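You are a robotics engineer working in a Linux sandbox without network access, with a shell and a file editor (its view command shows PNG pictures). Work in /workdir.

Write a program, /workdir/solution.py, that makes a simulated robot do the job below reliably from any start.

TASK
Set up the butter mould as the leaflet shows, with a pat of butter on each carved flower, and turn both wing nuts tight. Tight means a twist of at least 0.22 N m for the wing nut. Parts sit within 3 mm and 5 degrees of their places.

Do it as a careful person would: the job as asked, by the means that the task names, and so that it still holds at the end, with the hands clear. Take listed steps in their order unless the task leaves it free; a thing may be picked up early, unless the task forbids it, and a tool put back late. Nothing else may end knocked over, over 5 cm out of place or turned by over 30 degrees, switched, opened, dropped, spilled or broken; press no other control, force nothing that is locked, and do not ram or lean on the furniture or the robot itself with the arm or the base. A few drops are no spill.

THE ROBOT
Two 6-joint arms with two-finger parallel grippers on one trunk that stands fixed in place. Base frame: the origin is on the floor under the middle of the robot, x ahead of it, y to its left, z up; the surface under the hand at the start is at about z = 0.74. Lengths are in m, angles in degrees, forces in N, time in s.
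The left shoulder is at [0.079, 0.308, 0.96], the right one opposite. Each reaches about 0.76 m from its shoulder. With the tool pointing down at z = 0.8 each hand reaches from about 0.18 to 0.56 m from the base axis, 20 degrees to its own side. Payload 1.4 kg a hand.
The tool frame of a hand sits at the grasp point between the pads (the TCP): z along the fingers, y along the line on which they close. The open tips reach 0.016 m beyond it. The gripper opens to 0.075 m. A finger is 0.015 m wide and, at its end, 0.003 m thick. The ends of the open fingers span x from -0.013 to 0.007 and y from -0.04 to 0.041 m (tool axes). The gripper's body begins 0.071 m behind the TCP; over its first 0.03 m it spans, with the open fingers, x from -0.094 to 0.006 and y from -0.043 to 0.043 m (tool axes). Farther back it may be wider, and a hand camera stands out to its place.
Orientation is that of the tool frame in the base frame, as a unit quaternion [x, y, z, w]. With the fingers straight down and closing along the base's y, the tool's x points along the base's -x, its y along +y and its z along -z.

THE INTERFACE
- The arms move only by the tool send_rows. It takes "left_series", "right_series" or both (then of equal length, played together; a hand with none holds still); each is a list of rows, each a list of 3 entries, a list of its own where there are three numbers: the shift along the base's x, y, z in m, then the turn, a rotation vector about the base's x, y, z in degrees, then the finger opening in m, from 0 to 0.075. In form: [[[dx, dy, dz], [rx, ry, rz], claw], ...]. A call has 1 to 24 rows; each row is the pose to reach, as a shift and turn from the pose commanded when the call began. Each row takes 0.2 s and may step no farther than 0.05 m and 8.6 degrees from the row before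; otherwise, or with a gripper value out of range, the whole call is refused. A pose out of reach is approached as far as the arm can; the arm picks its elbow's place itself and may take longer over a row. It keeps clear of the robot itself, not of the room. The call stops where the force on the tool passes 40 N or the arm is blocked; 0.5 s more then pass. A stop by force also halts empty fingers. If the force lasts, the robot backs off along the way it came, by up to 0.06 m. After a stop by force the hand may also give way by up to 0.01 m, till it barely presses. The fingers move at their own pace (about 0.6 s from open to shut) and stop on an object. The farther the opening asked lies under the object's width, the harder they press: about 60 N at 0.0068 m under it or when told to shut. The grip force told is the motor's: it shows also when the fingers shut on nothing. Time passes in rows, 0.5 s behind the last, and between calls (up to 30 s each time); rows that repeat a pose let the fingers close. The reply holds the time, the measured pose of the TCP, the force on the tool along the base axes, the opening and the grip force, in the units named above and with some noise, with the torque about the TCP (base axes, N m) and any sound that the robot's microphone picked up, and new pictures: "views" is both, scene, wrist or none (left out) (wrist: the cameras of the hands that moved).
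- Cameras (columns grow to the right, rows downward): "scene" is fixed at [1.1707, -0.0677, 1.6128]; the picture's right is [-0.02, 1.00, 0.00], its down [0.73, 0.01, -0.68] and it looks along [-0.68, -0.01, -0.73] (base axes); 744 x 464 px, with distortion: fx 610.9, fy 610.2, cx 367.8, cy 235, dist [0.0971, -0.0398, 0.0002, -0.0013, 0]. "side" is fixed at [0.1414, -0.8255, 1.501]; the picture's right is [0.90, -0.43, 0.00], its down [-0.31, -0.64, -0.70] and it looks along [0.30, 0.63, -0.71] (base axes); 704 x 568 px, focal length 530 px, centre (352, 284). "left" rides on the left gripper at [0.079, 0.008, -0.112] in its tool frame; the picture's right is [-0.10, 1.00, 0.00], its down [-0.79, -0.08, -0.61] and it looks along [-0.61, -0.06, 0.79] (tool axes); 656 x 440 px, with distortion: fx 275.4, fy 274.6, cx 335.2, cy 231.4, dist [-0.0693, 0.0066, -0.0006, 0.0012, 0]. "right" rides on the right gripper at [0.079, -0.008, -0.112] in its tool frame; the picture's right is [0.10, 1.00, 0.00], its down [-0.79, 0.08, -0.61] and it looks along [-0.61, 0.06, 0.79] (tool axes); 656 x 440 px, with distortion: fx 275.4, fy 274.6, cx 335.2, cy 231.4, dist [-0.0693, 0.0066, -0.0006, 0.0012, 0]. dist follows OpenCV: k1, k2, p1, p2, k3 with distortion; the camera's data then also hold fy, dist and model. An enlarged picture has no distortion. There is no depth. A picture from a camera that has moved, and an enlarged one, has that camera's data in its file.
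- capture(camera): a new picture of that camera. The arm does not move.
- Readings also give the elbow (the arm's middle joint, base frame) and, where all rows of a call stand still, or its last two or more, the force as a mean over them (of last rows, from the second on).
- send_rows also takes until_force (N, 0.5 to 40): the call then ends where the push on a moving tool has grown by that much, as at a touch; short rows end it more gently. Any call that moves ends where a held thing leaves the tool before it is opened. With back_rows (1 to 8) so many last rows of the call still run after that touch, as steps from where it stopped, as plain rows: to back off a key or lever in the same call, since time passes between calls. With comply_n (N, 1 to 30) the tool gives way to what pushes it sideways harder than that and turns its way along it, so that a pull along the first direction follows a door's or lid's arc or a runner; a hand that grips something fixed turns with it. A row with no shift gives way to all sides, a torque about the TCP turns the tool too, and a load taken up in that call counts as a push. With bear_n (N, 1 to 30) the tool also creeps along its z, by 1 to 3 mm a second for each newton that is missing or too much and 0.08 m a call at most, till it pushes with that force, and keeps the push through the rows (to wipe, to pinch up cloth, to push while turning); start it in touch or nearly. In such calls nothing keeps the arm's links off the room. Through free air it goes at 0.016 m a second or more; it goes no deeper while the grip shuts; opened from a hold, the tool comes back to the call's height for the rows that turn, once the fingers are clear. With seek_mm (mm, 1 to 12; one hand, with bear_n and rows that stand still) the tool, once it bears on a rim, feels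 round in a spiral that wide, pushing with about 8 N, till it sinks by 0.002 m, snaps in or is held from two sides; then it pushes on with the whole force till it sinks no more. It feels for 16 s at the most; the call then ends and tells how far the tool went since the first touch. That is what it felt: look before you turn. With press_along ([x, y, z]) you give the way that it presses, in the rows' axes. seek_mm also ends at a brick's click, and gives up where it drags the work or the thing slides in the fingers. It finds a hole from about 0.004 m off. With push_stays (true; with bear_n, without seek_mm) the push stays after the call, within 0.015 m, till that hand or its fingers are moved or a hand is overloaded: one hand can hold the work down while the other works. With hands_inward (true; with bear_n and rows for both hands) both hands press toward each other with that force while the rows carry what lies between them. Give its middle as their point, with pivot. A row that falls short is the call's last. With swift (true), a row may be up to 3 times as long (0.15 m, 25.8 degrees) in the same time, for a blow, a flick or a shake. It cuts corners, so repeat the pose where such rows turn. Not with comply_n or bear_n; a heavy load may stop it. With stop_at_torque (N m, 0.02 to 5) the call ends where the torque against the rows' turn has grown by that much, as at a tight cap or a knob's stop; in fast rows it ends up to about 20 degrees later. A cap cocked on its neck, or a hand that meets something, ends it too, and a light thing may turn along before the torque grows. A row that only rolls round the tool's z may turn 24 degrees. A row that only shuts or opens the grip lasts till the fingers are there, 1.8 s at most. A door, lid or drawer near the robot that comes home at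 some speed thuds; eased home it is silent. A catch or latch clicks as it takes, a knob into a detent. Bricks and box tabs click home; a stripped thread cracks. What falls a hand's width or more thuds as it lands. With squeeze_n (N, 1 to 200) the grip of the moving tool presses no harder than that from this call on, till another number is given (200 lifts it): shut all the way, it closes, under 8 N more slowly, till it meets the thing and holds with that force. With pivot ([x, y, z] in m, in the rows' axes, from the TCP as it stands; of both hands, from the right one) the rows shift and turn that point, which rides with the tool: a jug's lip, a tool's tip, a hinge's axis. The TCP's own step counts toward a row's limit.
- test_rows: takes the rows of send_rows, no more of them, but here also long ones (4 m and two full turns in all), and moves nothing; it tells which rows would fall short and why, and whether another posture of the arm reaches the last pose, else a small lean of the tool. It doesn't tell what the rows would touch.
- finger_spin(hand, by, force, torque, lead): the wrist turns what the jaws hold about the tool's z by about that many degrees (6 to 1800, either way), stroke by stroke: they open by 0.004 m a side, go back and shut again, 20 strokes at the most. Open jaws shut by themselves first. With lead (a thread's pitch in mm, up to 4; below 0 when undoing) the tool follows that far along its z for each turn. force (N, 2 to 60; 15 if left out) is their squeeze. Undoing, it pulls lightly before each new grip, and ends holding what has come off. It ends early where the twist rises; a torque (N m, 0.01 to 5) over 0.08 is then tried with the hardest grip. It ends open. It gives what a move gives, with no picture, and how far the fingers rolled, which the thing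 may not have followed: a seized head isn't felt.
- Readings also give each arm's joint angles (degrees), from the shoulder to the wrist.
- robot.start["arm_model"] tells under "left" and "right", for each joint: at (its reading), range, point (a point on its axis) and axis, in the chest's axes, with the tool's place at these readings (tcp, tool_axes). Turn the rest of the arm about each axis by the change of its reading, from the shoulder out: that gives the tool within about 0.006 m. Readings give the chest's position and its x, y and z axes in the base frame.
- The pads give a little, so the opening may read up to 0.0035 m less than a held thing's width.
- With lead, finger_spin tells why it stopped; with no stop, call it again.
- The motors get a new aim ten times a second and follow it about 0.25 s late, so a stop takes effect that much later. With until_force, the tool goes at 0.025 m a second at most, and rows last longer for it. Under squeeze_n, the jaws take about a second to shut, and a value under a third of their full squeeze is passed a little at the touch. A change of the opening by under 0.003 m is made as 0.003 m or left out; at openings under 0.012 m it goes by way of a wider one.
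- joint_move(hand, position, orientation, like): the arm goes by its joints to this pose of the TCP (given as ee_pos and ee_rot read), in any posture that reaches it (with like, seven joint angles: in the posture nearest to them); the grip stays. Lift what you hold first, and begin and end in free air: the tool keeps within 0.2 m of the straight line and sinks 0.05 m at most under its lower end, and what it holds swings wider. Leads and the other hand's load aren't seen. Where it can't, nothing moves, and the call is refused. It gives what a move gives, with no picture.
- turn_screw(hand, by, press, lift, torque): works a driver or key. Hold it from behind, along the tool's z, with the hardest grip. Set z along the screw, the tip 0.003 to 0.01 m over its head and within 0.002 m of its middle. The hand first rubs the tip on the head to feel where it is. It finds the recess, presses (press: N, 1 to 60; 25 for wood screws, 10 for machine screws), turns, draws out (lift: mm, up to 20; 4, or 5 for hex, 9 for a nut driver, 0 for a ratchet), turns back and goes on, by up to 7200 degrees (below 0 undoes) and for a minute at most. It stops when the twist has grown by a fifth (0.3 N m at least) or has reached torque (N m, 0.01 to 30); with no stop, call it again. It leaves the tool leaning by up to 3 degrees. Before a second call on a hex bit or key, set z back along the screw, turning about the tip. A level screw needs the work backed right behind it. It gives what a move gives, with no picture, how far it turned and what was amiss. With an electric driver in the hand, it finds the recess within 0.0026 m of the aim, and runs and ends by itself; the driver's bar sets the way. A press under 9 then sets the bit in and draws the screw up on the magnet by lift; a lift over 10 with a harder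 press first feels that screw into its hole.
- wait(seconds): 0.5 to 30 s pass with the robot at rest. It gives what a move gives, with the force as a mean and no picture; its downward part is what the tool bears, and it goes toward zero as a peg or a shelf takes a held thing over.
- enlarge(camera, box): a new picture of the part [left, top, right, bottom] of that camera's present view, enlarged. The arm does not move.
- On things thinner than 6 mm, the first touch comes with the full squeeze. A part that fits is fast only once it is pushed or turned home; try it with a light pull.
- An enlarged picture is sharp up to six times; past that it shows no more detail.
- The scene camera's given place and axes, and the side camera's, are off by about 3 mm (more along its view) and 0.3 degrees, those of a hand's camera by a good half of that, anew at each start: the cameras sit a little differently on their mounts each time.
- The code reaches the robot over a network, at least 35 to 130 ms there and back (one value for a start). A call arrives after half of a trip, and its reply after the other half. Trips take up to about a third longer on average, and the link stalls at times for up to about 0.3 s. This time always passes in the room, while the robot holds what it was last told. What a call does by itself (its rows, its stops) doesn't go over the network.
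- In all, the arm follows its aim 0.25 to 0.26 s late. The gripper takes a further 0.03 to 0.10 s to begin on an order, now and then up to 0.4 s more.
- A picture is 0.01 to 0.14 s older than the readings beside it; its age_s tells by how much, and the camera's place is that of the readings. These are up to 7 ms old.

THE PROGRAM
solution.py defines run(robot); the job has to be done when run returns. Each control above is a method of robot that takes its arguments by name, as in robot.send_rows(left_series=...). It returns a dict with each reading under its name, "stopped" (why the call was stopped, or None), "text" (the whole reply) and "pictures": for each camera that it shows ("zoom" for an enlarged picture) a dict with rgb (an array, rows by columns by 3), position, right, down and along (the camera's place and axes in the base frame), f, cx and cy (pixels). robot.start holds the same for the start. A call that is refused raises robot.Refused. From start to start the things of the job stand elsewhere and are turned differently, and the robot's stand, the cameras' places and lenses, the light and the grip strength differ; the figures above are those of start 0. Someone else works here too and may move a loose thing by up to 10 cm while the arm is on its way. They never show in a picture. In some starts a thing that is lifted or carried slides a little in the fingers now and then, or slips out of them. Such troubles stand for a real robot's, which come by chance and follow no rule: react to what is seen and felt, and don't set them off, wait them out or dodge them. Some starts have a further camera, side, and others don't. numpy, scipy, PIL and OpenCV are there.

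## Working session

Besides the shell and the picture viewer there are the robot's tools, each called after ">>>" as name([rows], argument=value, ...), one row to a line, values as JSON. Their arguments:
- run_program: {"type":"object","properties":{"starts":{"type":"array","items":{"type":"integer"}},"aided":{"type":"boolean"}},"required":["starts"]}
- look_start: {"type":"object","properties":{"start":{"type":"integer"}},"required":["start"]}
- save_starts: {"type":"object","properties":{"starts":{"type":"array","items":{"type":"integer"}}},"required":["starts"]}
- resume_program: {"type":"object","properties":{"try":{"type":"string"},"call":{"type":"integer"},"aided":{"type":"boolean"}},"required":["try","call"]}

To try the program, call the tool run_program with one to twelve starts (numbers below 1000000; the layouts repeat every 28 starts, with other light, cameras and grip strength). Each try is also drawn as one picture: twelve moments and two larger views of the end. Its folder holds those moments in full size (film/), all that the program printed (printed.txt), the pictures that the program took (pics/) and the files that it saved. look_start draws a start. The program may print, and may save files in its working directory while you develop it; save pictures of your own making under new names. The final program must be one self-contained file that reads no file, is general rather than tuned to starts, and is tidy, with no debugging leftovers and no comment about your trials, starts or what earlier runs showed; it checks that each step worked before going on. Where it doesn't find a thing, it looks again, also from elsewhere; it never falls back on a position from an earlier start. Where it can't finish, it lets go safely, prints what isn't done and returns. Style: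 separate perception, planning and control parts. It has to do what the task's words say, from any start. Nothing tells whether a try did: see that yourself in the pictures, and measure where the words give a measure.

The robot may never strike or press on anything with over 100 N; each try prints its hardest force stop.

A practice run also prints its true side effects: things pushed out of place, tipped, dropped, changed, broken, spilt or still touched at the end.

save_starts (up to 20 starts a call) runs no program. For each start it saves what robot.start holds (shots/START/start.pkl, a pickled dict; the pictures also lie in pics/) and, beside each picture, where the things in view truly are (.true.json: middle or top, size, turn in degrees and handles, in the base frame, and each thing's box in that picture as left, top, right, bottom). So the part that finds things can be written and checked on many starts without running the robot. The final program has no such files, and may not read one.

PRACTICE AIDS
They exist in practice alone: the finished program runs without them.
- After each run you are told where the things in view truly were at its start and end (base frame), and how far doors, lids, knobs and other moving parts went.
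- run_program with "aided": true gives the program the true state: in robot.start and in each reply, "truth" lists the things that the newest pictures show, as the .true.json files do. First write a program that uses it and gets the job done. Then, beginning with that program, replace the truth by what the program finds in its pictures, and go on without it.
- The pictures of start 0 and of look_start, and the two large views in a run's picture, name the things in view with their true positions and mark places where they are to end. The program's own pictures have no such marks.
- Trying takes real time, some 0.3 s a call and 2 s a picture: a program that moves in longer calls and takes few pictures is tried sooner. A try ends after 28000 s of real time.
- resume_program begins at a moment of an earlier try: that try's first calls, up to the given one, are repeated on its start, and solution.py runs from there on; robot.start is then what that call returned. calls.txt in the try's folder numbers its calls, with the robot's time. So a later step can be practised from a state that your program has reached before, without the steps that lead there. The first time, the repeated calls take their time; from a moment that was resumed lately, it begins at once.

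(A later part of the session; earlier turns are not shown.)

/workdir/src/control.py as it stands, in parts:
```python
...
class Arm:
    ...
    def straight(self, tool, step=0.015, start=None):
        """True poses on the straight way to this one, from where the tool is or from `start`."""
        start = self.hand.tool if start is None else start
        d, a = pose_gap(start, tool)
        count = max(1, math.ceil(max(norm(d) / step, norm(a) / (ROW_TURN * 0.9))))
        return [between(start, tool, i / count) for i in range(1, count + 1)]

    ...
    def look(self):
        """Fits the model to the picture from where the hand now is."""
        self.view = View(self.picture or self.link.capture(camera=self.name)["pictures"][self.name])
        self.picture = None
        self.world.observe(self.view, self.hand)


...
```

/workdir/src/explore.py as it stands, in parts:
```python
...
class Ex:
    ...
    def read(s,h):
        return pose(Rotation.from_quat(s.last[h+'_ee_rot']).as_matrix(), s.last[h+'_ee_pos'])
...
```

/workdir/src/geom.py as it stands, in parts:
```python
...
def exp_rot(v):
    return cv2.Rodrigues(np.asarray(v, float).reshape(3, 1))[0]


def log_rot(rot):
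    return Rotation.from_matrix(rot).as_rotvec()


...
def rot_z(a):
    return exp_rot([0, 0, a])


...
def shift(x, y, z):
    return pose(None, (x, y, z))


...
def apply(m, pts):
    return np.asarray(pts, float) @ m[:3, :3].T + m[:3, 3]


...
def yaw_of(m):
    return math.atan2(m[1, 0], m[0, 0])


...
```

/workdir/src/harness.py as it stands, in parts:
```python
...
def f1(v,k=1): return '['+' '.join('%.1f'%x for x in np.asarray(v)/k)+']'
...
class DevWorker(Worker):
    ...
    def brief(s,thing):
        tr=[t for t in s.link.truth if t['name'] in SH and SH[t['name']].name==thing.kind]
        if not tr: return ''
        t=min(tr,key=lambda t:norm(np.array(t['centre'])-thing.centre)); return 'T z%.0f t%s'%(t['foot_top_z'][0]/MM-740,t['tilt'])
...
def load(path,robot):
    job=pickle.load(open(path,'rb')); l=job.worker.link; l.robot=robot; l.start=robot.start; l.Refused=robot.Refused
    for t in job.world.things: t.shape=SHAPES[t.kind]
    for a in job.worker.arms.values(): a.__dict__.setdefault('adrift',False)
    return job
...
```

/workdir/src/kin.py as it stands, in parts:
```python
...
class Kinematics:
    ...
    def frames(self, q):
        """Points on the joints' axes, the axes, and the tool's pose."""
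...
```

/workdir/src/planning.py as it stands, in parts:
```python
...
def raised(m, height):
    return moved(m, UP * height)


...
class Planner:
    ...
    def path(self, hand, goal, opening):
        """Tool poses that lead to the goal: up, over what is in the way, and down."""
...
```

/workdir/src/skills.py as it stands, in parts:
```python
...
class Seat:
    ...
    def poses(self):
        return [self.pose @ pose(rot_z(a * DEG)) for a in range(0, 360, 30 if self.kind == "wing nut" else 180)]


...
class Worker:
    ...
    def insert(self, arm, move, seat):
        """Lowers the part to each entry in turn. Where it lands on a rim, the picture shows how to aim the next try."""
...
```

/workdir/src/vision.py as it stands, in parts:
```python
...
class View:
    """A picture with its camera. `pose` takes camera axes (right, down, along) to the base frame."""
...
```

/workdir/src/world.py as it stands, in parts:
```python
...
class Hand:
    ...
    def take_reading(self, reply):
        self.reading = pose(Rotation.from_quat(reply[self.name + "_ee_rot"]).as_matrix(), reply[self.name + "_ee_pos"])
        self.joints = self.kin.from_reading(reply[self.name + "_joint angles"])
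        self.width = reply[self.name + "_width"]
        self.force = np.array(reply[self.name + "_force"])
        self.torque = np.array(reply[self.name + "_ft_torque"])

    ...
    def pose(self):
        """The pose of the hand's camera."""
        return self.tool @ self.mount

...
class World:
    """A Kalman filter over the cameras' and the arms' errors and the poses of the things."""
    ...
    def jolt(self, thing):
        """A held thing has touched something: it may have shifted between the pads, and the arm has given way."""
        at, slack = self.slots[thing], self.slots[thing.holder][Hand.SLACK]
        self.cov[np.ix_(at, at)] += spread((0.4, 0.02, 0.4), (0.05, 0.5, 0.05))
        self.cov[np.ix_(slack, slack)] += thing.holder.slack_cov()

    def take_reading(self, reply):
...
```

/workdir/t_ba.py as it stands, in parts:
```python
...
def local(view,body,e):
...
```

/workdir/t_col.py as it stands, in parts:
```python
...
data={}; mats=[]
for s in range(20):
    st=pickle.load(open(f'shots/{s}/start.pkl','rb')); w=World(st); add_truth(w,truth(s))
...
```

```bash
cd /workdir; python - <<'E'
import pickle,numpy as np
np.set_printoptions(precision=2,suppress=True,linewidth=200,floatmode='fixed',sign=' ')
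L=pickle.load(open('runs/015_start3/log.pkl','rb'))
q0=L[0][4]
for tag,d,(p,r),lag,q,F,t in L:
    if tag in('step0',): continue
    print(tag[:5],'%5.2f'%sum(d),p*1000,'lag',lag,'q',q-q0)
E
```

```text
init  0.00 [-2.88  0.99 -6.97] lag [ 0.13 -0.46 -0.80  0.57  0.13  0.34] q [ 0.00  0.00  0.00  0.00  0.00  0.00]
hold  0.00 [-2.88  0.99 -6.97] lag [ 0.13 -0.46 -0.80  0.57  0.13  0.34] q [ 0.00  0.00  0.00  0.00  0.00  0.00]
hold  0.00 [-2.88  0.89 -6.87] lag [ 0.14 -0.48 -0.76  0.54  0.13  0.35] q [-0.01  0.01 -0.05  0.03  0.00 -0.01]
hold  0.00 [-2.78  0.89 -6.87] lag [ 0.13 -0.49 -0.73  0.53  0.13  0.34] q [ 0.00  0.03 -0.07  0.04 -0.00  0.00]
hold  0.00 [-2.78  0.89 -6.77] lag [ 0.13 -0.49 -0.72  0.51  0.13  0.34] q [ 0.00  0.02 -0.09  0.06 -0.00  0.00]
hold  0.00 [-2.78  0.89 -6.77] lag [ 0.13 -0.49 -0.72  0.51  0.13  0.34] q [ 0.00  0.02 -0.09  0.06 -0.00  0.00]
step1  0.75 [-1.18 -0.01 -0.87] lag [ 0.10 -0.04 -0.13  0.16  0.15  0.34] q [ 0.10 -0.56 -0.44  0.31 -0.03  0.06]
step1  1.50 [-0.78  0.29 -0.77] lag [ 0.14 -0.08 -0.04  0.22  0.01  0.38] q [ 0.11 -0.66 -0.29  0.17  0.10  0.08]
step1  2.25 [-1.38  1.39 -2.17] lag [ 0.16 -0.34  0.08  0.02  0.06  0.38] q [ 0.16 -0.55 -0.17  0.28  0.04  0.14]
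step1  3.00 [-1.58  1.89 -3.07] lag [ 0.19 -0.39 -0.04  0.20  0.05  0.50] q [ 0.18 -0.63  0.17  0.01  0.04  0.08]
step1  3.75 [-2.08  3.19 -3.97] lag [ 0.19 -0.49 -0.07  0.10  0.08  0.40] q [ 0.24 -0.67  0.44  0.03 -0.01  0.23]
step1  4.50 [-1.38  4.99 -4.17] lag [ 0.04 -0.42 -0.24  0.18  0.11  0.25] q [ 0.46 -0.88  0.84 -0.14 -0.05  0.44]
step1  3.75 [-1.58  4.69 -3.97] lag [ 0.02 -0.30 -0.40  0.22  0.11  0.24] q [ 0.41 -0.87  0.77 -0.09 -0.04  0.40]
step1  3.00 [-1.28  3.19 -2.57] lag [ 0.06 -0.18 -0.28  0.21  0.07  0.29] q [ 0.31 -0.84  0.42  0.00  0.01  0.29]
step1  2.25 [-0.88  3.29 -2.37] lag [-0.04  0.04 -0.61  0.42  0.08  0.19] q [ 0.35 -0.93  0.52 -0.12  0.02  0.33]
step1  1.50 [-0.18  2.19 -1.17] lag [-0.07  0.05 -0.36  0.27  0.08  0.08] q [ 0.33 -0.80  0.03  0.12  0.03  0.37]
step1  0.75 [-0.28  0.59 -0.97] lag [-0.03  0.06 -0.33  0.36  0.18 -0.01] q [ 0.22 -0.67 -0.23  0.12 -0.06  0.41]
step1  0.00 [ 0.02  0.79 -0.87] lag [-0.09  0.29 -0.70  0.60  0.05  0.08] q [ 0.22 -0.75 -0.10 -0.03  0.08  0.26]
step1 -0.75 [ 0.12 -0.11  0.03] lag [-0.09  0.29 -0.49  0.39  0.05  0.08] q [ 0.16 -0.61 -0.55  0.27  0.09  0.20]
step1 -1.50 [ 0.32 -0.91 -0.47] lag [-0.15  0.13 -0.32  0.28  0.19  0.02] q [ 0.16 -0.31 -0.96  0.47 -0.04  0.20]
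step1 -2.25 [ 0.32 -1.81  0.03] lag [-0.14  0.12 -0.20  0.16  0.19  0.04] q [ 0.09 -0.16 -1.32  0.68 -0.02  0.12]
step1 -3.00 [ 0.62 -2.51 -0.67] lag [-0.17  0.05 -0.24  0.27  0.19  0.00] q [ 0.07  0.05 -1.52  0.66 -0.02  0.10]
step1 -3.75 [ 0.72 -3.31 -0.27] lag [-0.18  0.05 -0.14  0.18  0.19 -0.00] q [ 0.01  0.20 -1.87  0.85 -0.01  0.05]
step1 -4.50 [ 0.32 -3.81 -0.07] lag [-0.16  0.17 -0.30  0.22  0.19  0.02] q [-0.07  0.22 -1.95  0.91  0.01 -0.03]
step1 -3.75 [ 0.32 -3.81 -0.07] lag [-0.10  0.02 -0.06  0.12  0.18  0.08] q [-0.07  0.22 -1.95  0.91  0.01 -0.03]
step1 -3.00 [-0.08 -3.11 -0.77] lag [-0.06 -0.08 -0.04  0.09  0.19  0.03] q [-0.05  0.18 -1.72  0.85 -0.02  0.07]
step1 -2.25 [-0.08 -3.11 -0.87] lag [ 0.00 -0.22  0.18  0.02  0.18  0.09] q [-0.05  0.18 -1.70  0.83 -0.02  0.07]
step1 -1.50 [-0.48 -1.71 -2.97] lag [ 0.01 -0.40 -0.00  0.14  0.08  0.24] q [-0.00  0.22 -1.28  0.61  0.07 -0.02]
step1 -0.75 [-0.88 -0.51 -3.67] lag [ 0.01 -0.52  0.05 -0.01  0.12  0.22] q [ 0.07  0.20 -1.09  0.68  0.02  0.06]
step1  0.00 [-1.58  0.59 -4.17] lag [ 0.05 -0.37 -0.32  0.21  0.11  0.26] q [ 0.08 -0.10 -0.48  0.36  0.02  0.07]
step2  0.75 [-1.48  0.79 -4.17] lag [ 0.02 -0.50 -0.27  0.17  0.13  0.23] q [ 0.12 -0.00 -0.64  0.54 -0.00  0.11]
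step2  1.50 [-1.48  0.79 -4.17] lag [ 0.02 -0.53 -0.39  0.32  0.13  0.23] q [ 0.12 -0.00 -0.64  0.54 -0.00  0.11]
step2  2.25 [-0.68  1.19 -2.47] lag [-0.09 -0.53 -0.16  0.09  0.15  0.12] q [ 0.23 -0.03 -0.99  0.93 -0.02  0.22]
step2  3.00 [-1.18  0.79 -2.67] lag [-0.01 -0.57 -0.32  0.29  0.14  0.20] q [ 0.15 -0.03 -0.95  0.88 -0.01  0.14]
step2  3.75 [-1.08  0.79 -1.87] lag [-0.02 -0.58 -0.29  0.27  0.14  0.19] q [ 0.16 -0.05 -1.10  1.05 -0.01  0.15]
step2  4.50 [-0.78  1.19 -1.07] lag [-0.08 -0.55 -0.33  0.28  0.15  0.13] q [ 0.22 -0.11 -1.17  1.19 -0.02  0.21]
step2  3.75 [-1.18  0.79 -1.27] lag [-0.01 -0.54 -0.22  0.16  0.14  0.20] q [ 0.15 -0.09 -1.16  1.16 -0.01  0.14]
step2  3.00 [-1.18  0.79 -1.37] lag [-0.01 -0.51 -0.12  0.03  0.14  0.20] q [ 0.15 -0.09 -1.15  1.14 -0.01  0.14]
step2  2.25 [-0.68  0.79 -1.47] lag [-0.06 -0.44 -0.09  0.04  0.13  0.16] q [ 0.19 -0.12 -1.06  0.98  0.00  0.18]
step2  1.50 [-1.38  0.29 -2.37] lag [ 0.05 -0.44 -0.14  0.09  0.11  0.27] q [ 0.08 -0.10 -0.90  0.77  0.02  0.07]
step2  0.75 [-1.38  0.79 -3.47] lag [ 0.01 -0.36 -0.35  0.22  0.12  0.23] q [ 0.12 -0.14 -0.57  0.50  0.01  0.11]
step2  0.00 [-1.38  0.79 -3.47] lag [ 0.01 -0.33 -0.23  0.07  0.12  0.23] q [ 0.12 -0.14 -0.57  0.50  0.01  0.11]
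step2 -0.75 [-1.68 -0.31 -3.57] lag [ 0.14 -0.33 -0.08  0.05  0.09  0.20] q [-0.01 -0.10 -0.61  0.38  0.04  0.14]
step2 -1.50 [-1.08  0.49 -3.87] lag [ 0.01 -0.26 -0.09 -0.02  0.10  0.23] q [ 0.12 -0.13 -0.49  0.29  0.03  0.10]
step2 -2.25 [-0.68 -0.01 -4.77] lag [ 0.02 -0.31 -0.05  0.10  0.08  0.24] q [ 0.11 -0.05 -0.42  0.02  0.05  0.09]
step2 -3.00 [-0.68 -0.01 -4.57] lag [ 0.02 -0.26  0.09 -0.09  0.08  0.24] q [ 0.11 -0.06 -0.45  0.06  0.05  0.09]
step2 -3.75 [-0.18 -0.41 -4.77] lag [ 0.01 -0.27  0.23 -0.10  0.07  0.24] q [ 0.12 -0.01 -0.47 -0.07  0.06  0.10]
step2 -4.50 [-0.38 -0.21 -6.27] lag [ 0.01 -0.24  0.01  0.09  0.07  0.24] q [ 0.12 -0.00 -0.14 -0.41  0.06  0.10]
step2 -3.75 [-0.38 -0.11 -6.27] lag [ 0.00 -0.26 -0.13  0.25  0.07  0.23] q [ 0.13 -0.02 -0.11 -0.43  0.06  0.10]
step2 -3.00 [-0.48  0.09 -6.17] lag [-0.05 -0.22 -0.35  0.45  0.19  0.27] q [ 0.18 -0.10 -0.00 -0.47 -0.06  0.06]
step2 -2.25 [-1.08 -0.21 -5.27] lag [ 0.07 -0.31 -0.16  0.22  0.07  0.30] q [ 0.06 -0.05 -0.30 -0.10  0.06  0.04]
step2 -1.50 [-0.68  0.59 -5.17] lag [-0.03 -0.25 -0.41  0.40  0.09  0.20] q [ 0.16 -0.14 -0.17 -0.13  0.04  0.14]
step2 -0.75 [-0.68  0.49 -5.17] lag [-0.02 -0.31 -0.49  0.54  0.09  0.20] q [ 0.15 -0.12 -0.20 -0.12  0.04  0.13]
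step2  0.00 [-1.18  0.49 -4.67] lag [ 0.02 -0.36 -0.46  0.45  0.10  0.24] q [ 0.11 -0.11 -0.34  0.12  0.03  0.10]
up  8.00 [-1.68  1.59  1.63] lag [-0.03 -0.35 -0.85  0.60  0.14  0.18] q [ 0.16 -0.46 -1.22  1.58 -0.01  0.15]
down  0.00 [-0.78 -0.21 -0.87] lag [ 0.06 -0.00 -0.19  0.17  0.05  0.21] q [ 0.07 -0.46 -0.61  0.39  0.08  0.12]
up  8.00 [-0.68  0.19  4.03] lag [-0.00 -0.44 -0.16  0.23  0.10  0.22] q [ 0.14 -0.37 -1.90  1.95  0.03  0.12]
down  0.00 [-0.98  0.29 -1.47] lag [ 0.02 -0.15 -0.07 -0.03  0.08  0.25] q [ 0.11 -0.31 -0.73  0.60  0.05  0.09]
up  8.00 [-1.08  1.09  2.53] lag [-0.05 -0.50 -0.39  0.29  0.14  0.16] q [ 0.18 -0.31 -1.68  1.89 -0.01  0.17]
down  0.00 [-0.68 -0.11 -1.07] lag [ 0.03 -0.14 -0.01  0.00  0.06  0.26] q [ 0.10 -0.32 -0.80  0.57  0.07  0.08]
up  8.00 [-1.08  0.19  3.93] lag [ 0.04 -0.38 -0.29  0.30  0.09  0.26] q [ 0.10 -0.43 -1.78  1.88  0.03  0.08]
down  0.00 [-0.38 -0.41 -0.57] lag [ 0.03 -0.22  0.25 -0.17  0.06  0.26] q [ 0.11 -0.24 -1.05  0.74  0.06  0.08]
up  8.00 [-1.68  0.59  3.23] lag [ 0.05 -0.47 -0.28  0.16  0.13  0.26] q [ 0.08 -0.34 -1.79  2.02  0.00  0.07]
down  0.00 [-1.08  0.59 -2.07] lag [ 0.01 -0.11 -0.28  0.13  0.08  0.24] q [ 0.12 -0.35 -0.52  0.43  0.04  0.10]
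up  8.00 [-1.08  0.39  3.53] lag [ 0.01 -0.48 -0.21  0.20  0.12  0.23] q [ 0.12 -0.33 -1.86  1.98  0.01  0.11]
down  0.00 [-0.28 -0.31 -0.37] lag [ 0.01 -0.21  0.27 -0.21  0.07  0.24] q [ 0.12 -0.26 -1.08  0.78  0.06  0.10]
peck  0.00 [-0.18 -0.01 -1.17] lag [-0.03 -0.20  0.08 -0.03  0.07  0.21] q [ 0.16 -0.26 -0.89  0.59  0.06  0.13]
peck  0.00 [-1.18  0.59 -2.27] lag [ 0.02 -0.10 -0.34  0.19  0.08  0.24] q [ 0.11 -0.36 -0.46  0.38  0.05  0.09]
peck  0.00 [-0.78  0.19 -1.37] lag [ 0.01 -0.20  0.03 -0.09  0.08  0.24] q [ 0.12 -0.27 -0.83  0.66  0.05  0.10]
peck  0.00 [-0.78 -0.21 -1.47] lag [ 0.05 -0.16 -0.06  0.08  0.06  0.28] q [ 0.08 -0.30 -0.74  0.49  0.07  0.06]
peck  0.00 [-0.98  0.79 -2.27] lag [-0.02 -0.10 -0.35  0.19  0.09  0.21] q [ 0.15 -0.37 -0.45  0.38  0.04  0.13]
peck  0.00 [-0.88 -0.01 -1.27] lag [ 0.04 -0.10 -0.12  0.08  0.06  0.27] q [ 0.09 -0.37 -0.68  0.49  0.07  0.06]
diag  0.00 [ 0.42  0.29 -0.87] lag [-0.10 -0.10 -0.03  0.09  0.08  0.06] q [ 0.23 -0.36 -0.77  0.48  0.05  0.28]
diag  0.00 [ 0.42  0.19 -0.37] lag [-0.09 -0.09  0.08 -0.02  0.08  0.07] q [ 0.22 -0.37 -0.88  0.59  0.05  0.27]
diag  0.00 [ 0.42  0.59 -0.37] lag [-0.12 -0.14  0.16 -0.18  0.11 -0.05] q [ 0.26 -0.32 -0.96  0.75  0.02  0.39]
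diag  0.00 [ 0.42 -0.21  0.43] lag [-0.06 -0.13  0.33 -0.23  0.07  0.10] q [ 0.19 -0.33 -1.13  0.80  0.05  0.24]
-diag  0.00 [-0.98 -0.71 -0.47] lag [ 0.16 -0.08  0.02  0.03 -0.09  0.38] q [-0.03 -0.39 -0.82  0.54  0.22 -0.04]
-diag  0.00 [-0.78 -0.01 -0.77] lag [ 0.03 -0.09 -0.02 -0.03  0.06  0.26] q [ 0.10 -0.37 -0.79  0.60  0.07  0.07]
-diag  0.00 [-0.88 -0.81 -0.07] lag [ 0.16 -0.08  0.12 -0.08 -0.08  0.22] q [-0.03 -0.38 -0.92  0.65  0.20  0.11]
-diag  0.00 [-0.88 -0.11 -0.77] lag [ 0.09 -0.11  0.01 -0.05 -0.06  0.31] q [ 0.04 -0.35 -0.81  0.62  0.19  0.03]
```

```bash
cd /workdir; cat > t_noise.py <<'E'
import sys,glob; sys.path.insert(0,'src')
from harness import *
np.set_printoptions(precision=3,suppress=True,linewidth=200)
st=pickle.load(open('runs/011_start3/start.pkl','rb')); w=World(st); H=w.hands['left']
A=[];B=[];C=[];N=[]
for f in sorted(glob.glob('runs/014_start3/rec/*.pkl')):
    k,kw,r=pickle.load(open(f,'rb'))
    if 'left_ee_pos' not in r or 'left' not in r['pictures']: continue
    H.take_reading(r); p=r['pictures']['left']; cam=View(p).pose; F=H.kin.frames(H.joints)[2]
    tw=lambda m: np.r_[m[:3,3]/MM,log_rot(m[:3,:3])/DEG]
    A.append(inv(H.reading)@cam); B.append(inv(F)@cam); C.append(tw(inv(F)@H.reading)); N.append(f[-7:-4])
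print({k:v for k,v in p.items() if k!='rgb'}); print(r['left_ee_pos'],r['left_ee_rot'],r['left_joint angles'])
for nm,X in (('reading->cam',A),('FK->cam',B)):
    D_=np.array([tw(x@inv(X[0])) for x in X]); print(nm,D_.std(0),'diff',np.diff(D_,axis=0).std(0)/2**.5)
print('FK->reading',np.std(C,0),np.mean(C,0))
E
python t_noise.py
```

```text
{'position': array([ 0.261, -0.102,  0.95 ]), 'right': array([ 0.002,  1.   , -0.019]), 'down': array([0.54 , 0.015, 0.841]), 'along': array([ 0.842, -0.012, -0.54 ]), 'f': 275.4, 'cx': 335.2, 'cy': 231.4, 'fy': 274.6, 'dist': array([-0.069,  0.007, -0.001,  0.001,  0.   ]), 'model': 'radial', 'age_s': 0.036}Traceback (most recent call last):
  File "/workdir/t_noise.py", line 12, in <module>
    print({k:v for k,v in p.items() if k!='rgb'}); print(r['left_ee_pos'],r['left_ee_rot'],r['left_joint angles'])
                                                         ~^^^^^^^^^^^^^^^
KeyError: 'left_ee_pos'
```

```bash
cd /workdir; sed -i "s/print(r\['left_ee_pos'\].*$/print(p['position'].tolist(),H.reading[:3,3].tolist())/" t_noise.py; python t_noise.py; python - <<'E'
import pickle
k,kw,r=pickle.load(open('/workdir/runs/014_start3/rec/085.pkl','rb')); print(r['text'][:1200])
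E
```

```text
{'position': array([ 0.261, -0.102,  0.95 ]), 'right': array([ 0.002,  1.   , -0.019]), 'down': array([0.54 , 0.015, 0.841]), 'along': array([ 0.842, -0.012, -0.54 ]), 'f': 275.4, 'cx': 335.2, 'cy': 231.4, 'fy': 274.6, 'dist': array([-0.069,  0.007, -0.001,  0.001,  0.   ]), 'model': 'radial', 'age_s': 0.036}
[0.2614, -0.1023, 0.9496] [0.3726, -0.1049, 0.869]
reading->cam [1.002 0.208 0.245 0.063 0.043 0.048] diff [0.325 0.161 0.167 0.039 0.04  0.045]
FK->cam [1.009 0.293 0.323 0.059 0.047 0.04 ] diff [0.339 0.268 0.237 0.041 0.043 0.041]
FK->reading [0.262 0.24  0.236 0.055 0.06  0.062] [-0.068  0.018 -0.173 -0.009 -0.008  0.006]
clock: 187.8
left_ee_pos: [0.3425, -0.055, 0.8216]
left_ee_rot: [0.672, 0.729, -0.084, 0.097]
left_force: [1.1, -0.9, 3.3]
left_ft_torque: [0.21, 0.07, 0.01]
left_width: 0.0093
left_grasp_force: 60.3
left_joint angles: [51.7, 43.1, 0.0, 80.9, 43.5, 82.3, -32.8]
left_elbow: [0.184, 0.1429, 1.1529]
right_ee_pos: [0.2513, -0.4632, 0.9832]
right_ee_rot: [0.241, 0.97, -0.021, -0.02]
right_force: [-0.8, 0.0, 0.7]
right_ft_torque: [-0.01, -0.01, 0.02]
right_width: 0.0531
right_grasp_force: 0.1
right_joint angles: [-36.8, 5.8, 0.0, 98.2, 77.1, 93.1, -9.0]
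right_elbow: [0.0971, -0.3281, 1.2229]
left joints allow a turn about the tool's z of: [80.0, -150.0]
chest position: [-0.0, 0.0001, 0.9599]
chest axes: [[1.0, 0.0, 0.0], [0.0, 1.0, 0.0], [0.0, 0.0, 1.0]]
```

```bash
cd /workdir; cat > solution.py <<'E'
import sys; sys.path.insert(0,'/workdir/src')
from harness import *
import harness
def run(robot):
    harness.REC=False
    job=load('/workdir/runs/011_start3/ck/077.pkl',robot); W=job.worker; w=job.world; move=job.move
    arm=W.arms[move.hand]; t=move.thing; seat=job.steps[1][0]; local=seat.poses()[move.goal]
    place=lambda h: W.base.pose@raised(local,h)
    rng=np.random.default_rng(2)
    def state():
        m=inv(place(0))@t.pose; return f1(m[:3,3],MM)+f1(log_rot(m[:3,:3]),DEG)
    out=np.sign(local[1,3]*local[1,1]); end=np.sign(apply(inv(t.grip),PAD)[0]); print(out,end)
    C=np.array([end*98,out*5,0])*MM
    for trial in range(16):
        if trial%2==0: err=pose(rot_z(rng.uniform(-.4,.4)*DEG),(rng.uniform(-1.5,1.5)*MM,rng.uniform(-1.2,1.2)*MM,rng.uniform(-1,1)*MM))
        def tool(x,y,z,pitch,roll):
            m=pose(exp_rot([-out*roll*DEG,end*pitch*DEG,0]),C+np.array([end*x,out*y,z])*MM)@shift(*-C)
            return place(0)@err@m@inv(t.grip)
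        def play(keys,**k):
            path=[];last=arm.hand.tool
            for key in keys:
                path+=arm.straight(tool(*key),.003,last); last=path[-1]
            arm.go(path,look=True,**k); w.jolt(t); arm.look(); print(' |',state(),W.brief(t),end='')
        print('trial',trial,f1(err[:3,3],MM),'%.1f'%(yaw_of(err)/DEG),end='')
        arm.go(arm.straight(tool(-3,2.5,23,2,8),.008),look=True); arm.look()
        if trial%2==0:
            play([(-3,2.5,9,2,8),(-3,-1.5,8,2,8),(-3,-1.5,2,2,8),(-3,4,-1,2,4),(-3,3,-3,2,2)],free=False)
            play([(5,2,-2,2,1),(6,1,-2,0,0),(5,0,-2,-1,0),(0,0,-3,0,0)],free=False)
        else:
            play([(-3,2.5,9,2,8),(-3,-1.5,8,2,8),(-3,-1.5,2,2,8),(-3,5,0,2,6),(-3,4,-3,2,2),(6,2,-1,2.5,1),(7,1,-2,0,0),(6,0,-2,-1.5,0),(0,0,-3,0,0)],free=False)
        print()
        arm.go(arm.straight(raised(arm.hand.tool,.02),.006),free=False)
E
```

```text
(no output)
```

>>> resume_program(try="011_start3", call=77, aided=true)

```text
start 3: the program ran to its end; ended at 324 s after 61 calls; force stops 0; side effects: bm side0 is still touched; picture: runs/016_start3/film.png
truly, at the start (base frame, m): mould base middle [0.481, -0.015, 0.8], turned -87.0 degrees; long side middle [0.375, 0.405, 0.776], turned -9.0 degrees; long side middle [0.367, 0.355, 0.776], turned -9.0 degrees; cross board middle [0.36, 0.306, 0.773], turned -9.0 degrees; cross board middle [0.352, 0.256, 0.773], turned -9.0 degrees; cross board middle [0.345, 0.207, 0.773], turned -9.0 degrees; carved plate middle [0.542, 0.42, 0.746], turned -51.0 degrees; butter pat middle [0.366, -0.286, 0.762], turned -1.0 degrees; pressing block middle [0.528, 0.28, 0.756], turned -10.0 degrees; carved plate middle [0.518, -0.24, 0.746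], turned 33.0 degrees; butter pat middle [0.365, -0.372, 0.762], turned -1.0 degrees; pressing block middle [0.595, -0.492, 0.756], turned -109.0 degrees; press bar middle [0.259, -0.282, 0.747], turned -98.0 degrees; wing nut middle [0.358, 0.015, 0.749], turned 55.0 degrees; wing nut middle [0.284, 0.021, 0.749], turned -166.0 degrees; board stand middle [0.36, 0.306, 0.75], turned -99.0 degrees
truly, at the end (base frame, m): mould base middle [0.374, -0.015, 0.8], turned -81.0 degrees; long side middle [0.346, -0.024, 0.811], turned -81.0 degrees; long side middle [0.367, 0.355, 0.776], turned -9.0 degrees; cross board middle [0.36, 0.306, 0.773], turned -9.0 degrees; cross board middle [0.352, 0.256, 0.773], turned -9.0 degrees; cross board middle [0.345, 0.207, 0.773], turned -9.0 degrees; carved plate middle [0.368, 0.023, 0.77], turned -81.0 degrees; butter pat middle [0.366, -0.286, 0.762], turned -1.0 degrees; pressing block middle [0.528, 0.28, 0.756], turned -10.0 degrees; carved plate middle [0.381, -0.053, 0.77], turned 99.0 degrees; butter pat middle [0.365, -0.372, 0.762], turned -1.0 degrees; pressing block middle [0.595, -0.492, 0.756], turned -109.0 degrees; press bar middle [0.259, -0.282, 0.747], turned -98.0 degrees; wing nut middle [0.497, -0.363, 0.749], turned -159.0 degrees; wing nut middle [0.482, -0.463, 0.749], turned -41.0 degrees; little fir middle [0.33, -0.64, 0.767], turned -90.0 degrees
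-1.0 1.0
trial 0 [-0.6 0.8 -0.8] -0.2 | [-2.7 -0.0 3.3][3.0 2.0 -0.3] T z18 t4 | [0.6 -0.1 -0.6][-0.1 -0.2 -0.2] T z18 t0
trial 1 [-0.6 0.8 -0.8] -0.2 | [0.6 -0.1 -0.7][0.1 -0.1 -0.2] T z18 t0
trial 2 [0.7 -0.7 -0.9] 0.1 | [0.8 -1.9 8.2][3.2 1.4 0.4] T z24 t4 | [10.7 -0.1 2.5][0.3 -1.8 -0.2] T z18 t2
trial 3 [0.7 -0.7 -0.9] 0.1 | [6.9 -0.9 4.8][0.9 -0.6 -0.2] T z24 t1
trial 4 [0.5 0.1 -0.7] -0.2 | [-1.7 -0.5 3.3][3.1 2.2 0.2] T z18 t4 | [1.2 -0.1 -0.6][0.1 0.0 -0.2] T z18 t1
trial 5 [0.5 0.1 -0.7] -0.2 | [10.0 0.0 2.8][0.2 -1.7 -0.1] T z20 t1
trial 6 [0.5 -0.2 0.3] -0.1 | [-0.7 -1.8 8.8][2.8 1.7 0.3] T z24 t4 | [9.9 -0.2 3.2][0.3 -1.5 -0.2] T z21 t1
trial 7 [0.5 -0.2 0.3] -0.1 | [10.2 0.1 3.1][0.5 -1.6 0.0] T z21 t1
trial 8 [0.5 -0.3 -0.6] 0.4 | [-1.2 -0.5 3.4][3.2 2.0 0.3] T z18 t4 | [1.7 -0.2 -0.5][0.2 -0.2 0.2] T z18 t1
trial 9 [0.5 -0.3 -0.6] 0.4 | [1.8 -0.2 -0.2][0.3 0.0 0.2] T z18 t1
trial 10 [0.0 0.9 0.6] -0.1 | [-2.2 -0.6 3.6][3.1 2.0 0.2] T z19 t4 | [1.1 -0.4 -0.5][0.1 0.2 -0.1] T z18 t1
trial 11 [0.0 0.9 0.6] -0.1 | [3.1 1.1 4.8][0.8 -0.7 -0.0] T z24 t1
trial 12 [1.3 -0.1 0.4] -0.1 | [0.5 -2.1 7.7][2.9 1.6 0.3] T z24 t3 | [9.1 -0.0 2.5][0.3 -1.3 -0.1] T z21 t1
trial 13 [1.3 -0.1 0.4] -0.1 | [9.4 -0.2 2.3][0.4 -1.4 -0.2] T z21 t1
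trial 14 [-1.2 -0.7 0.8] -0.3 | [-1.5 -2.0 7.4][3.1 1.6 -0.2] T z24 t4 | [6.3 -0.5 2.5][0.2 -1.4 -0.3] T z22 t1
trial 15 [-1.2 -0.7 0.8] -0.3 | [7.3 -0.4 2.7][0.5 -1.4 -0.3] T z22 t1
```

```bash
cd /workdir; python - <<'E'
s=open('solution.py').read()
s=s.replace("return f1(m[:3,3],MM)+f1(log_rot(m[:3,:3]),DEG)","return f1((apply(m,C)-C)*[end,out,1],MM)+f1(log_rot(m[:3,:3]),DEG)")
a=s.index("        arm.go(arm.straight(tool(-3,2.5,23"); b=s.index("        print()")
s=s[:a]+'''        R=10 if trial%2==0 else 6
        arm.go(arm.straight(tool(-6,2.5,23,2,R),.008),look=True); arm.look()
        play([(-6,2.5,9,2,R),(-6,-3,9,2,R),(-6,-3,9,2,R),(-6,-2,0,2,R)],free=False)
        play([(-6,3,-1,2,R*.7),(-6,2,-3,2,2)],free=False)
        play([(3,1,-2,2,1),(4,1,-2,0,0),(3,0,-2,-1,0),(0,0,-3,0,0)],free=False)
'''+s[b:]
open('solution.py','w').write(s)
E
```

```text
(no output)
```

>>> resume_program(try="011_start3", call=77, aided=true)

```text
start 3: the program ran to its end; ended at 353 s after 80 calls; force stops 0; side effects: bm side0 is still touched; picture: runs/017_start3/film.png
truly, at the start (base frame, m): mould base middle [0.481, -0.015, 0.8], turned -87.0 degrees; long side middle [0.375, 0.405, 0.776], turned -9.0 degrees; long side middle [0.367, 0.355, 0.776], turned -9.0 degrees; cross board middle [0.36, 0.306, 0.773], turned -9.0 degrees; cross board middle [0.352, 0.256, 0.773], turned -9.0 degrees; cross board middle [0.345, 0.207, 0.773], turned -9.0 degrees; carved plate middle [0.542, 0.42, 0.746], turned -51.0 degrees; butter pat middle [0.366, -0.286, 0.762], turned -1.0 degrees; pressing block middle [0.528, 0.28, 0.756], turned -10.0 degrees; carved plate middle [0.518, -0.24, 0.746], turned 33.0 degrees; butter pat middle [0.365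, -0.372, 0.762], turned -1.0 degrees; pressing block middle [0.595, -0.492, 0.756], turned -109.0 degrees; press bar middle [0.259, -0.282, 0.747], turned -98.0 degrees; wing nut middle [0.358, 0.015, 0.749], turned 55.0 degrees; wing nut middle [0.284, 0.021, 0.749], turned -166.0 degrees; board stand middle [0.36, 0.306, 0.75], turned -99.0 degrees
truly, at the end (base frame, m): mould base middle [0.374, -0.015, 0.8], turned -81.0 degrees; long side middle [0.345, -0.019, 0.805], turned -81.0 degrees; long side middle [0.367, 0.355, 0.776], turned -9.0 degrees; cross board middle [0.36, 0.306, 0.773], turned -9.0 degrees; cross board middle [0.352, 0.256, 0.773], turned -9.0 degrees; cross board middle [0.345, 0.207, 0.773], turned -9.0 degrees; carved plate middle [0.368, 0.023, 0.77], turned -81.0 degrees; butter pat middle [0.366, -0.286, 0.762], turned -1.0 degrees; pressing block middle [0.528, 0.28, 0.756], turned -10.0 degrees; carved plate middle [0.381, -0.054, 0.77], turned 99.0 degrees; butter pat middle [0.365, -0.372, 0.762], turned -1.0 degrees; pressing block middle [0.595, -0.492, 0.756], turned -109.0 degrees; press bar middle [0.259, -0.282, 0.747], turned -98.0 degrees; wing nut middle [0.497, -0.363, 0.749], turned -159.0 degrees; wing nut middle [0.482, -0.463, 0.749], turned -41.0 degrees; little fir middle [0.33, -0.64, 0.767], turned -90.0 degrees
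-1.0 1.0
trial 0 [-0.6 0.8 -0.8] -0.2 | [-5.5 -0.7 3.6][10.3 1.8 -0.5] T z22 t10 | [-4.5 -0.4 5.1][2.7 1.8 -0.1] T z24 t3 | [0.8 -1.0 5.6][0.3 -0.4 -0.1] T z24 t0
trial 1 [-0.6 0.8 -0.8] -0.2 | [-5.0 -1.1 4.6][6.2 1.6 -0.2] T z23 t6 | [-4.6 -0.7 5.3][2.9 1.7 -0.1] T z24 t4 | [0.8 -1.1 5.8][0.1 -0.4 -0.0] T z24 t0
trial 2 [0.7 -0.7 -0.9] 0.1 | [-3.4 -0.7 3.8][10.2 1.7 -0.1] T z22 t10 | [-2.3 1.5 4.4][2.7 0.9 0.3] T z24 t3 | [6.3 0.0 5.3][0.3 -1.3 -0.1] T z19 t2
trial 3 [0.7 -0.7 -0.9] 0.1 | [-4.0 -0.0 -0.0][6.2 2.0 -0.3] T z19 t7 | [-5.0 0.4 -1.2][3.0 2.1 -0.0] T z18 t3 | [0.3 0.1 -0.6][0.3 0.0 0.1] T z18 t0
trial 4 [0.5 0.1 -0.7] -0.2 | [-4.1 -1.4 3.4][10.4 1.5 -0.2] T z22 t11 | [-4.7 0.5 1.6][2.9 1.6 -0.1] T z21 t3 | [-0.6 0.3 -0.7][0.2 0.3 -0.1] T z18 t0
trial 5 [0.5 0.1 -0.7] -0.2 | [-3.2 -0.2 4.3][6.0 1.3 -0.4] T z23 t6 | [-2.9 0.1 5.1][3.2 1.4 0.2] T z23 t4 | [0.5 -0.4 5.4][0.2 0.1 -0.1] T z24 t0
trial 6 [0.5 -0.2 0.3] -0.1 | [-3.5 -1.4 3.5][10.3 1.5 -0.1] T z22 t11 | [-3.7 0.3 -0.5][2.9 1.5 0.1] T z18 t3 | [0.6 0.3 -0.8][-0.0 -0.1 0.0] T z18 t0
trial 7 [0.5 -0.2 0.3] -0.1 | [-3.8 -0.9 3.8][6.2 1.8 -0.3] T z23 t7 | [-3.7 -0.2 4.1][3.0 1.7 0.3] T z23 t4 | [1.3 -1.1 5.0][0.2 -0.5 0.1] T z24 t0
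trial 8 [0.5 -0.3 -0.6] 0.4 | [-3.6 -0.5 2.9][10.3 1.5 0.2] T z22 t11 | [-4.6 0.1 -1.2][3.1 2.2 0.2] T z18 t4 | [1.8 0.1 -0.7][0.0 -0.4 0.2] T z18 t0
trial 9 [0.5 -0.3 -0.6] 0.4 | [-3.9 -1.3 3.6][6.2 1.6 0.3] T z23 t7 | [-3.7 -1.0 4.1][3.0 1.8 1.0] T z24 t4 | [2.1 -1.5 5.1][0.2 -0.5 0.6] T z24 t0
trial 10 [0.0 0.9 0.6] -0.1 | [-5.8 -1.1 2.8][10.3 1.9 -0.0] T z22 t11 | [-5.3 -0.1 4.6][2.6 1.9 0.3] T z24 t4 | [2.0 -0.7 4.9][-0.1 -0.4 -0.1] T z24 t0
trial 11 [0.0 0.9 0.6] -0.1 | [-5.1 -1.2 3.6][6.0 2.0 -0.2] T z23 t7 | [-5.0 0.4 -0.8][2.7 1.8 0.1] T z18 t4 | [2.2 0.4 -0.7][-0.0 -0.2 -0.1] T z18 t1
trial 12 [1.3 -0.1 0.4] -0.1 | [-2.9 -1.1 2.8][10.4 1.6 -0.2] T z22 t11 | [-3.1 1.4 3.5][2.6 1.5 0.1] T z24 t3 | [1.0 0.7 -1.4][-0.0 -0.2 -0.2] T z18 t0
trial 13 [1.3 -0.1 0.4] -0.1 | [-3.7 -1.1 3.4][6.1 1.8 -0.2] T z23 t7 | [-3.1 -0.2 3.8][2.7 1.8 -0.2] T z23 t4 | [1.7 -0.2 4.3][0.3 -0.2 -0.2] T z24 t1
trial 14 [-1.2 -0.7 0.8] -0.3 | [-6.3 0.6 4.1][10.3 1.9 -0.6] T z24 t11 | [-6.7 3.2 4.2][2.6 2.1 0.0] T z24 t4 | [0.5 0.9 -0.6][0.1 -0.2 -0.3] T z19 t0
trial 15 [-1.2 -0.7 0.8] -0.3 | [-6.3 0.0 1.8][6.0 2.0 -0.5] T z22 t7 | [-6.6 0.6 -0.9][3.1 1.9 0.1] T z19 t4 | [0.4 1.1 -2.0][0.4 -0.2 -0.2] T z18 t1
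```

```bash
cd /workdir; python - <<'E'
s=open('solution.py').read()
a=s.index("        R=10 if"); b=s.index("        print()")
s=s[:a]+'''        R=10 if trial%2==0 else 13
        arm.go(arm.straight(tool(-6,2.5,23,2,R),.008),look=True); arm.look()
        play([(-6,2.5,9,2,R),(-6,-3,9,2,R),(-6,-3,9,2,R),(-6,-2,1,2,R),(-6,9,0,2,R),(-6,9,-1,2,R),(-6,2,-3,2,2)],free=False)
        play([(-4,0,1,2,0),(7,0,1,2,0),(7,0,0,0,0),(6,0,-2,-1,0),(0,0,-3,0,0)],free=False)
'''+s[b:]
s=s.replace("default_rng(2)","default_rng(3)").replace("range(16)","range(20)")
open('solution.py','w').write(s)
E
```

```text
(no output)
```

>>> resume_program(try="011_start3", call=77, aided=true)

```text
start 3: the program ran to its end; ended at 417 s after 80 calls; force stops 0; side effects: bm side0 is still touched; picture: runs/018_start3/film.png
truly, at the start (base frame, m): mould base middle [0.481, -0.015, 0.8], turned -87.0 degrees; long side middle [0.375, 0.405, 0.776], turned -9.0 degrees; long side middle [0.367, 0.355, 0.776], turned -9.0 degrees; cross board middle [0.36, 0.306, 0.773], turned -9.0 degrees; cross board middle [0.352, 0.256, 0.773], turned -9.0 degrees; cross board middle [0.345, 0.207, 0.773], turned -9.0 degrees; carved plate middle [0.542, 0.42, 0.746], turned -51.0 degrees; butter pat middle [0.366, -0.286, 0.762], turned -1.0 degrees; pressing block middle [0.528, 0.28, 0.756], turned -10.0 degrees; carved plate middle [0.518, -0.24, 0.746], turned 33.0 degrees; butter pat middle [0.365, -0.372, 0.762], turned -1.0 degrees; pressing block middle [0.595, -0.492, 0.756], turned -109.0 degrees; press bar middle [0.259, -0.282, 0.747], turned -98.0 degrees; wing nut middle [0.358, 0.015, 0.749], turned 55.0 degrees; wing nut middle [0.284, 0.021, 0.749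], turned -166.0 degrees; board stand middle [0.36, 0.306, 0.75], turned -99.0 degrees
truly, at the end (base frame, m): mould base middle [0.374, -0.015, 0.8], turned -81.0 degrees; long side middle [0.346, -0.02, 0.805], turned -80.0 degrees; long side middle [0.367, 0.355, 0.776], turned -9.0 degrees; cross board middle [0.36, 0.306, 0.773], turned -9.0 degrees; cross board middle [0.352, 0.256, 0.773], turned -9.0 degrees; cross board middle [0.345, 0.207, 0.773], turned -9.0 degrees; carved plate middle [0.368, 0.024, 0.77], turned -81.0 degrees; butter pat middle [0.366, -0.286, 0.762], turned -1.0 degrees; pressing block middle [0.528, 0.28, 0.756], turned -10.0 degrees; carved plate middle [0.381, -0.054, 0.77], turned 100.0 degrees; butter pat middle [0.365, -0.372, 0.762], turned -1.0 degrees; pressing block middle [0.595, -0.492, 0.756], turned -109.0 degrees; press bar middle [0.259, -0.282, 0.747], turned -98.0 degrees; wing nut middle [0.497, -0.363, 0.749], turned -159.0 degrees; wing nut middle [0.482, -0.463, 0.749], turned -41.0 degrees; little fir middle [0.33, -0.64, 0.767], turned -90.0 degrees
-1.0 1.0
trial 0 [-0.8 0.7 0.2] -0.3 | [-6.8 0.4 -0.7][2.5 2.3 -0.1] T z18 t4 | [0.3 0.7 -0.4][0.0 -0.2 -0.3] T z18 t0
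trial 1 [-0.8 0.7 0.2] -0.3 | [-4.6 3.0 4.8][2.2 1.4 -0.7] T z24 t2 | [-1.3 0.4 -0.8][0.3 0.2 -0.2] T z18 t0
trial 2 [-0.2 -0.1 -0.7] -0.3 | [-4.1 2.3 5.0][2.3 1.3 -0.2] T z24 t3 | [-0.3 1.0 -0.2][0.4 0.1 -0.4] T z18 t0
trial 3 [-0.2 -0.1 -0.7] -0.3 | [-3.2 5.9 5.5][2.2 1.1 -0.7] T z24 t2 | [4.9 -0.6 7.2][0.9 -0.7 -0.3] T z24 t1
trial 4 [-1.2 -0.3 0.0] 0.2 | [-3.3 5.3 5.3][2.3 1.5 -0.1] T z24 t3 | [-0.4 0.2 -0.5][0.3 -0.3 0.0] T z18 t0
trial 5 [-1.2 -0.3 0.0] 0.2 | [-3.5 5.8 5.1][2.1 1.2 -0.2] T z24 t2 | [-0.4 0.3 -0.3][0.1 -0.2 -0.1] T z18 t0
trial 6 [0.3 0.6 0.9] -0.1 | [-2.1 2.1 5.1][2.4 1.0 -0.3] T z24 t3 | [0.2 0.2 -1.1][0.1 0.2 -0.0] T z18 t0
trial 7 [0.3 0.6 0.9] -0.1 | [-1.5 3.8 4.9][2.3 1.4 -0.3] T z24 t3 | [0.2 0.2 -0.8][0.3 -0.0 -0.1] T z18 t0
trial 8 [0.4 0.5 -0.4] -0.2 | [-1.8 5.2 5.3][2.2 1.3 -0.5] T z24 t3 | [4.0 -0.8 5.4][0.9 -0.4 -0.2] T z24 t1
trial 9 [0.4 0.5 -0.4] -0.2 | [-2.4 4.4 4.8][2.1 1.3 -0.3] T z24 t2 | [0.2 0.2 -1.3][0.1 0.1 -0.1] T z18 t0
trial 10 [1.4 -0.5 -0.4] -0.4 | [-1.7 4.8 4.5][2.7 1.7 -0.5] T z24 t3 | [3.2 -0.1 6.0][0.8 -0.5 -0.2] T z24 t1
trial 11 [1.4 -0.5 -0.4] -0.4 | [-2.3 7.6 4.0][2.0 1.4 -0.8] T z24 t2 | [-0.2 1.1 -0.7][0.2 -0.1 -0.4] T z18 t0
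trial 12 [0.3 -0.1 0.5] 0.3 | [-4.4 3.2 4.7][2.0 1.8 0.5] T z24 t3 | [-0.2 0.3 -1.4][0.2 0.0 0.0] T z18 t0
trial 13 [0.3 -0.1 0.5] 0.3 | [-3.2 4.3 5.0][2.0 1.5 0.5] T z24 t3 | [-0.2 0.2 -1.1][0.1 0.1 0.1] T z18 t1
trial 14 [0.6 -0.3 -0.8] -0.4 | [-4.1 6.7 4.1][1.8 1.6 -0.6] T z24 t2 | [1.6 -0.1 5.0][0.5 -0.1 -0.5] T z24 t1
trial 15 [0.6 -0.3 -0.8] -0.4 | [-1.8 6.9 4.4][2.0 1.6 -0.8] T z24 t3 | [2.2 0.2 4.4][0.9 0.0 -0.6] T z24 t1
trial 16 [1.3 -0.7 0.3] 0.1 | [-2.2 4.6 4.8][2.3 1.7 0.1] T z24 t3 | [0.6 0.4 -1.0][0.4 0.2 -0.0] T z18 t1
trial 17 [1.3 -0.7 0.3] 0.1 | [-2.4 6.6 4.3][1.8 1.9 -0.1] T z24 t3 | [0.6 0.4 -1.8][0.3 0.2 -0.0] T z18 t1
trial 18 [0.7 0.5 -0.6] -0.2 | [-2.3 4.2 3.3][2.0 1.6 -0.1] T z24 t2 | [0.0 0.4 0.2][0.2 -0.5 0.0] T z18 t1
trial 19 [0.7 0.5 -0.6] -0.2 | [-3.8 3.4 4.3][2.3 1.9 0.1] T z24 t3 | [0.3 0.3 -1.8][0.2 0.2 -0.1] T z18 t1
```

```bash
cd /workdir; python - <<'E'
s=open('solution.py').read()
a=s.index("        R=10 if"); b=s.index("        print()")
s=s[:a]+'''        R=0 if trial%2==0 else 4
        arm.go(arm.straight(tool(-6,2,23,2,R),.008),look=True); arm.look()
        play([(-6,2,9,2,R),(-6,1,0,2,R),(-6,-7,0,2,R),(-6,5,0,2,R),(-6,0,0,2,R)],.0015,free=False)
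        for k in range(3):
            if apply(inv(place(0))@t.pose,C)[2]<2.5*MM: break
            a=8+k
            play([(-6,-a,0,2,R),(-6,a,0,2,R),(-6,-a,0,2,R),(-6,0,0,2,R)],.002,free=False)
        play([(-4,0,1,2,0),(7,0,1,2,0),(7,0,0,0,0),(6,0,-2,-1,0),(0,0,-3,0,0)],.003,free=False)
'''+s[b:]
s=s.replace("def play(keys,**k)","def play(keys,step,**k)").replace("tool(*key),.003,last","tool(*key),step,last")
open('solution.py','w').write(s)
E
```

```text
(no output)
```

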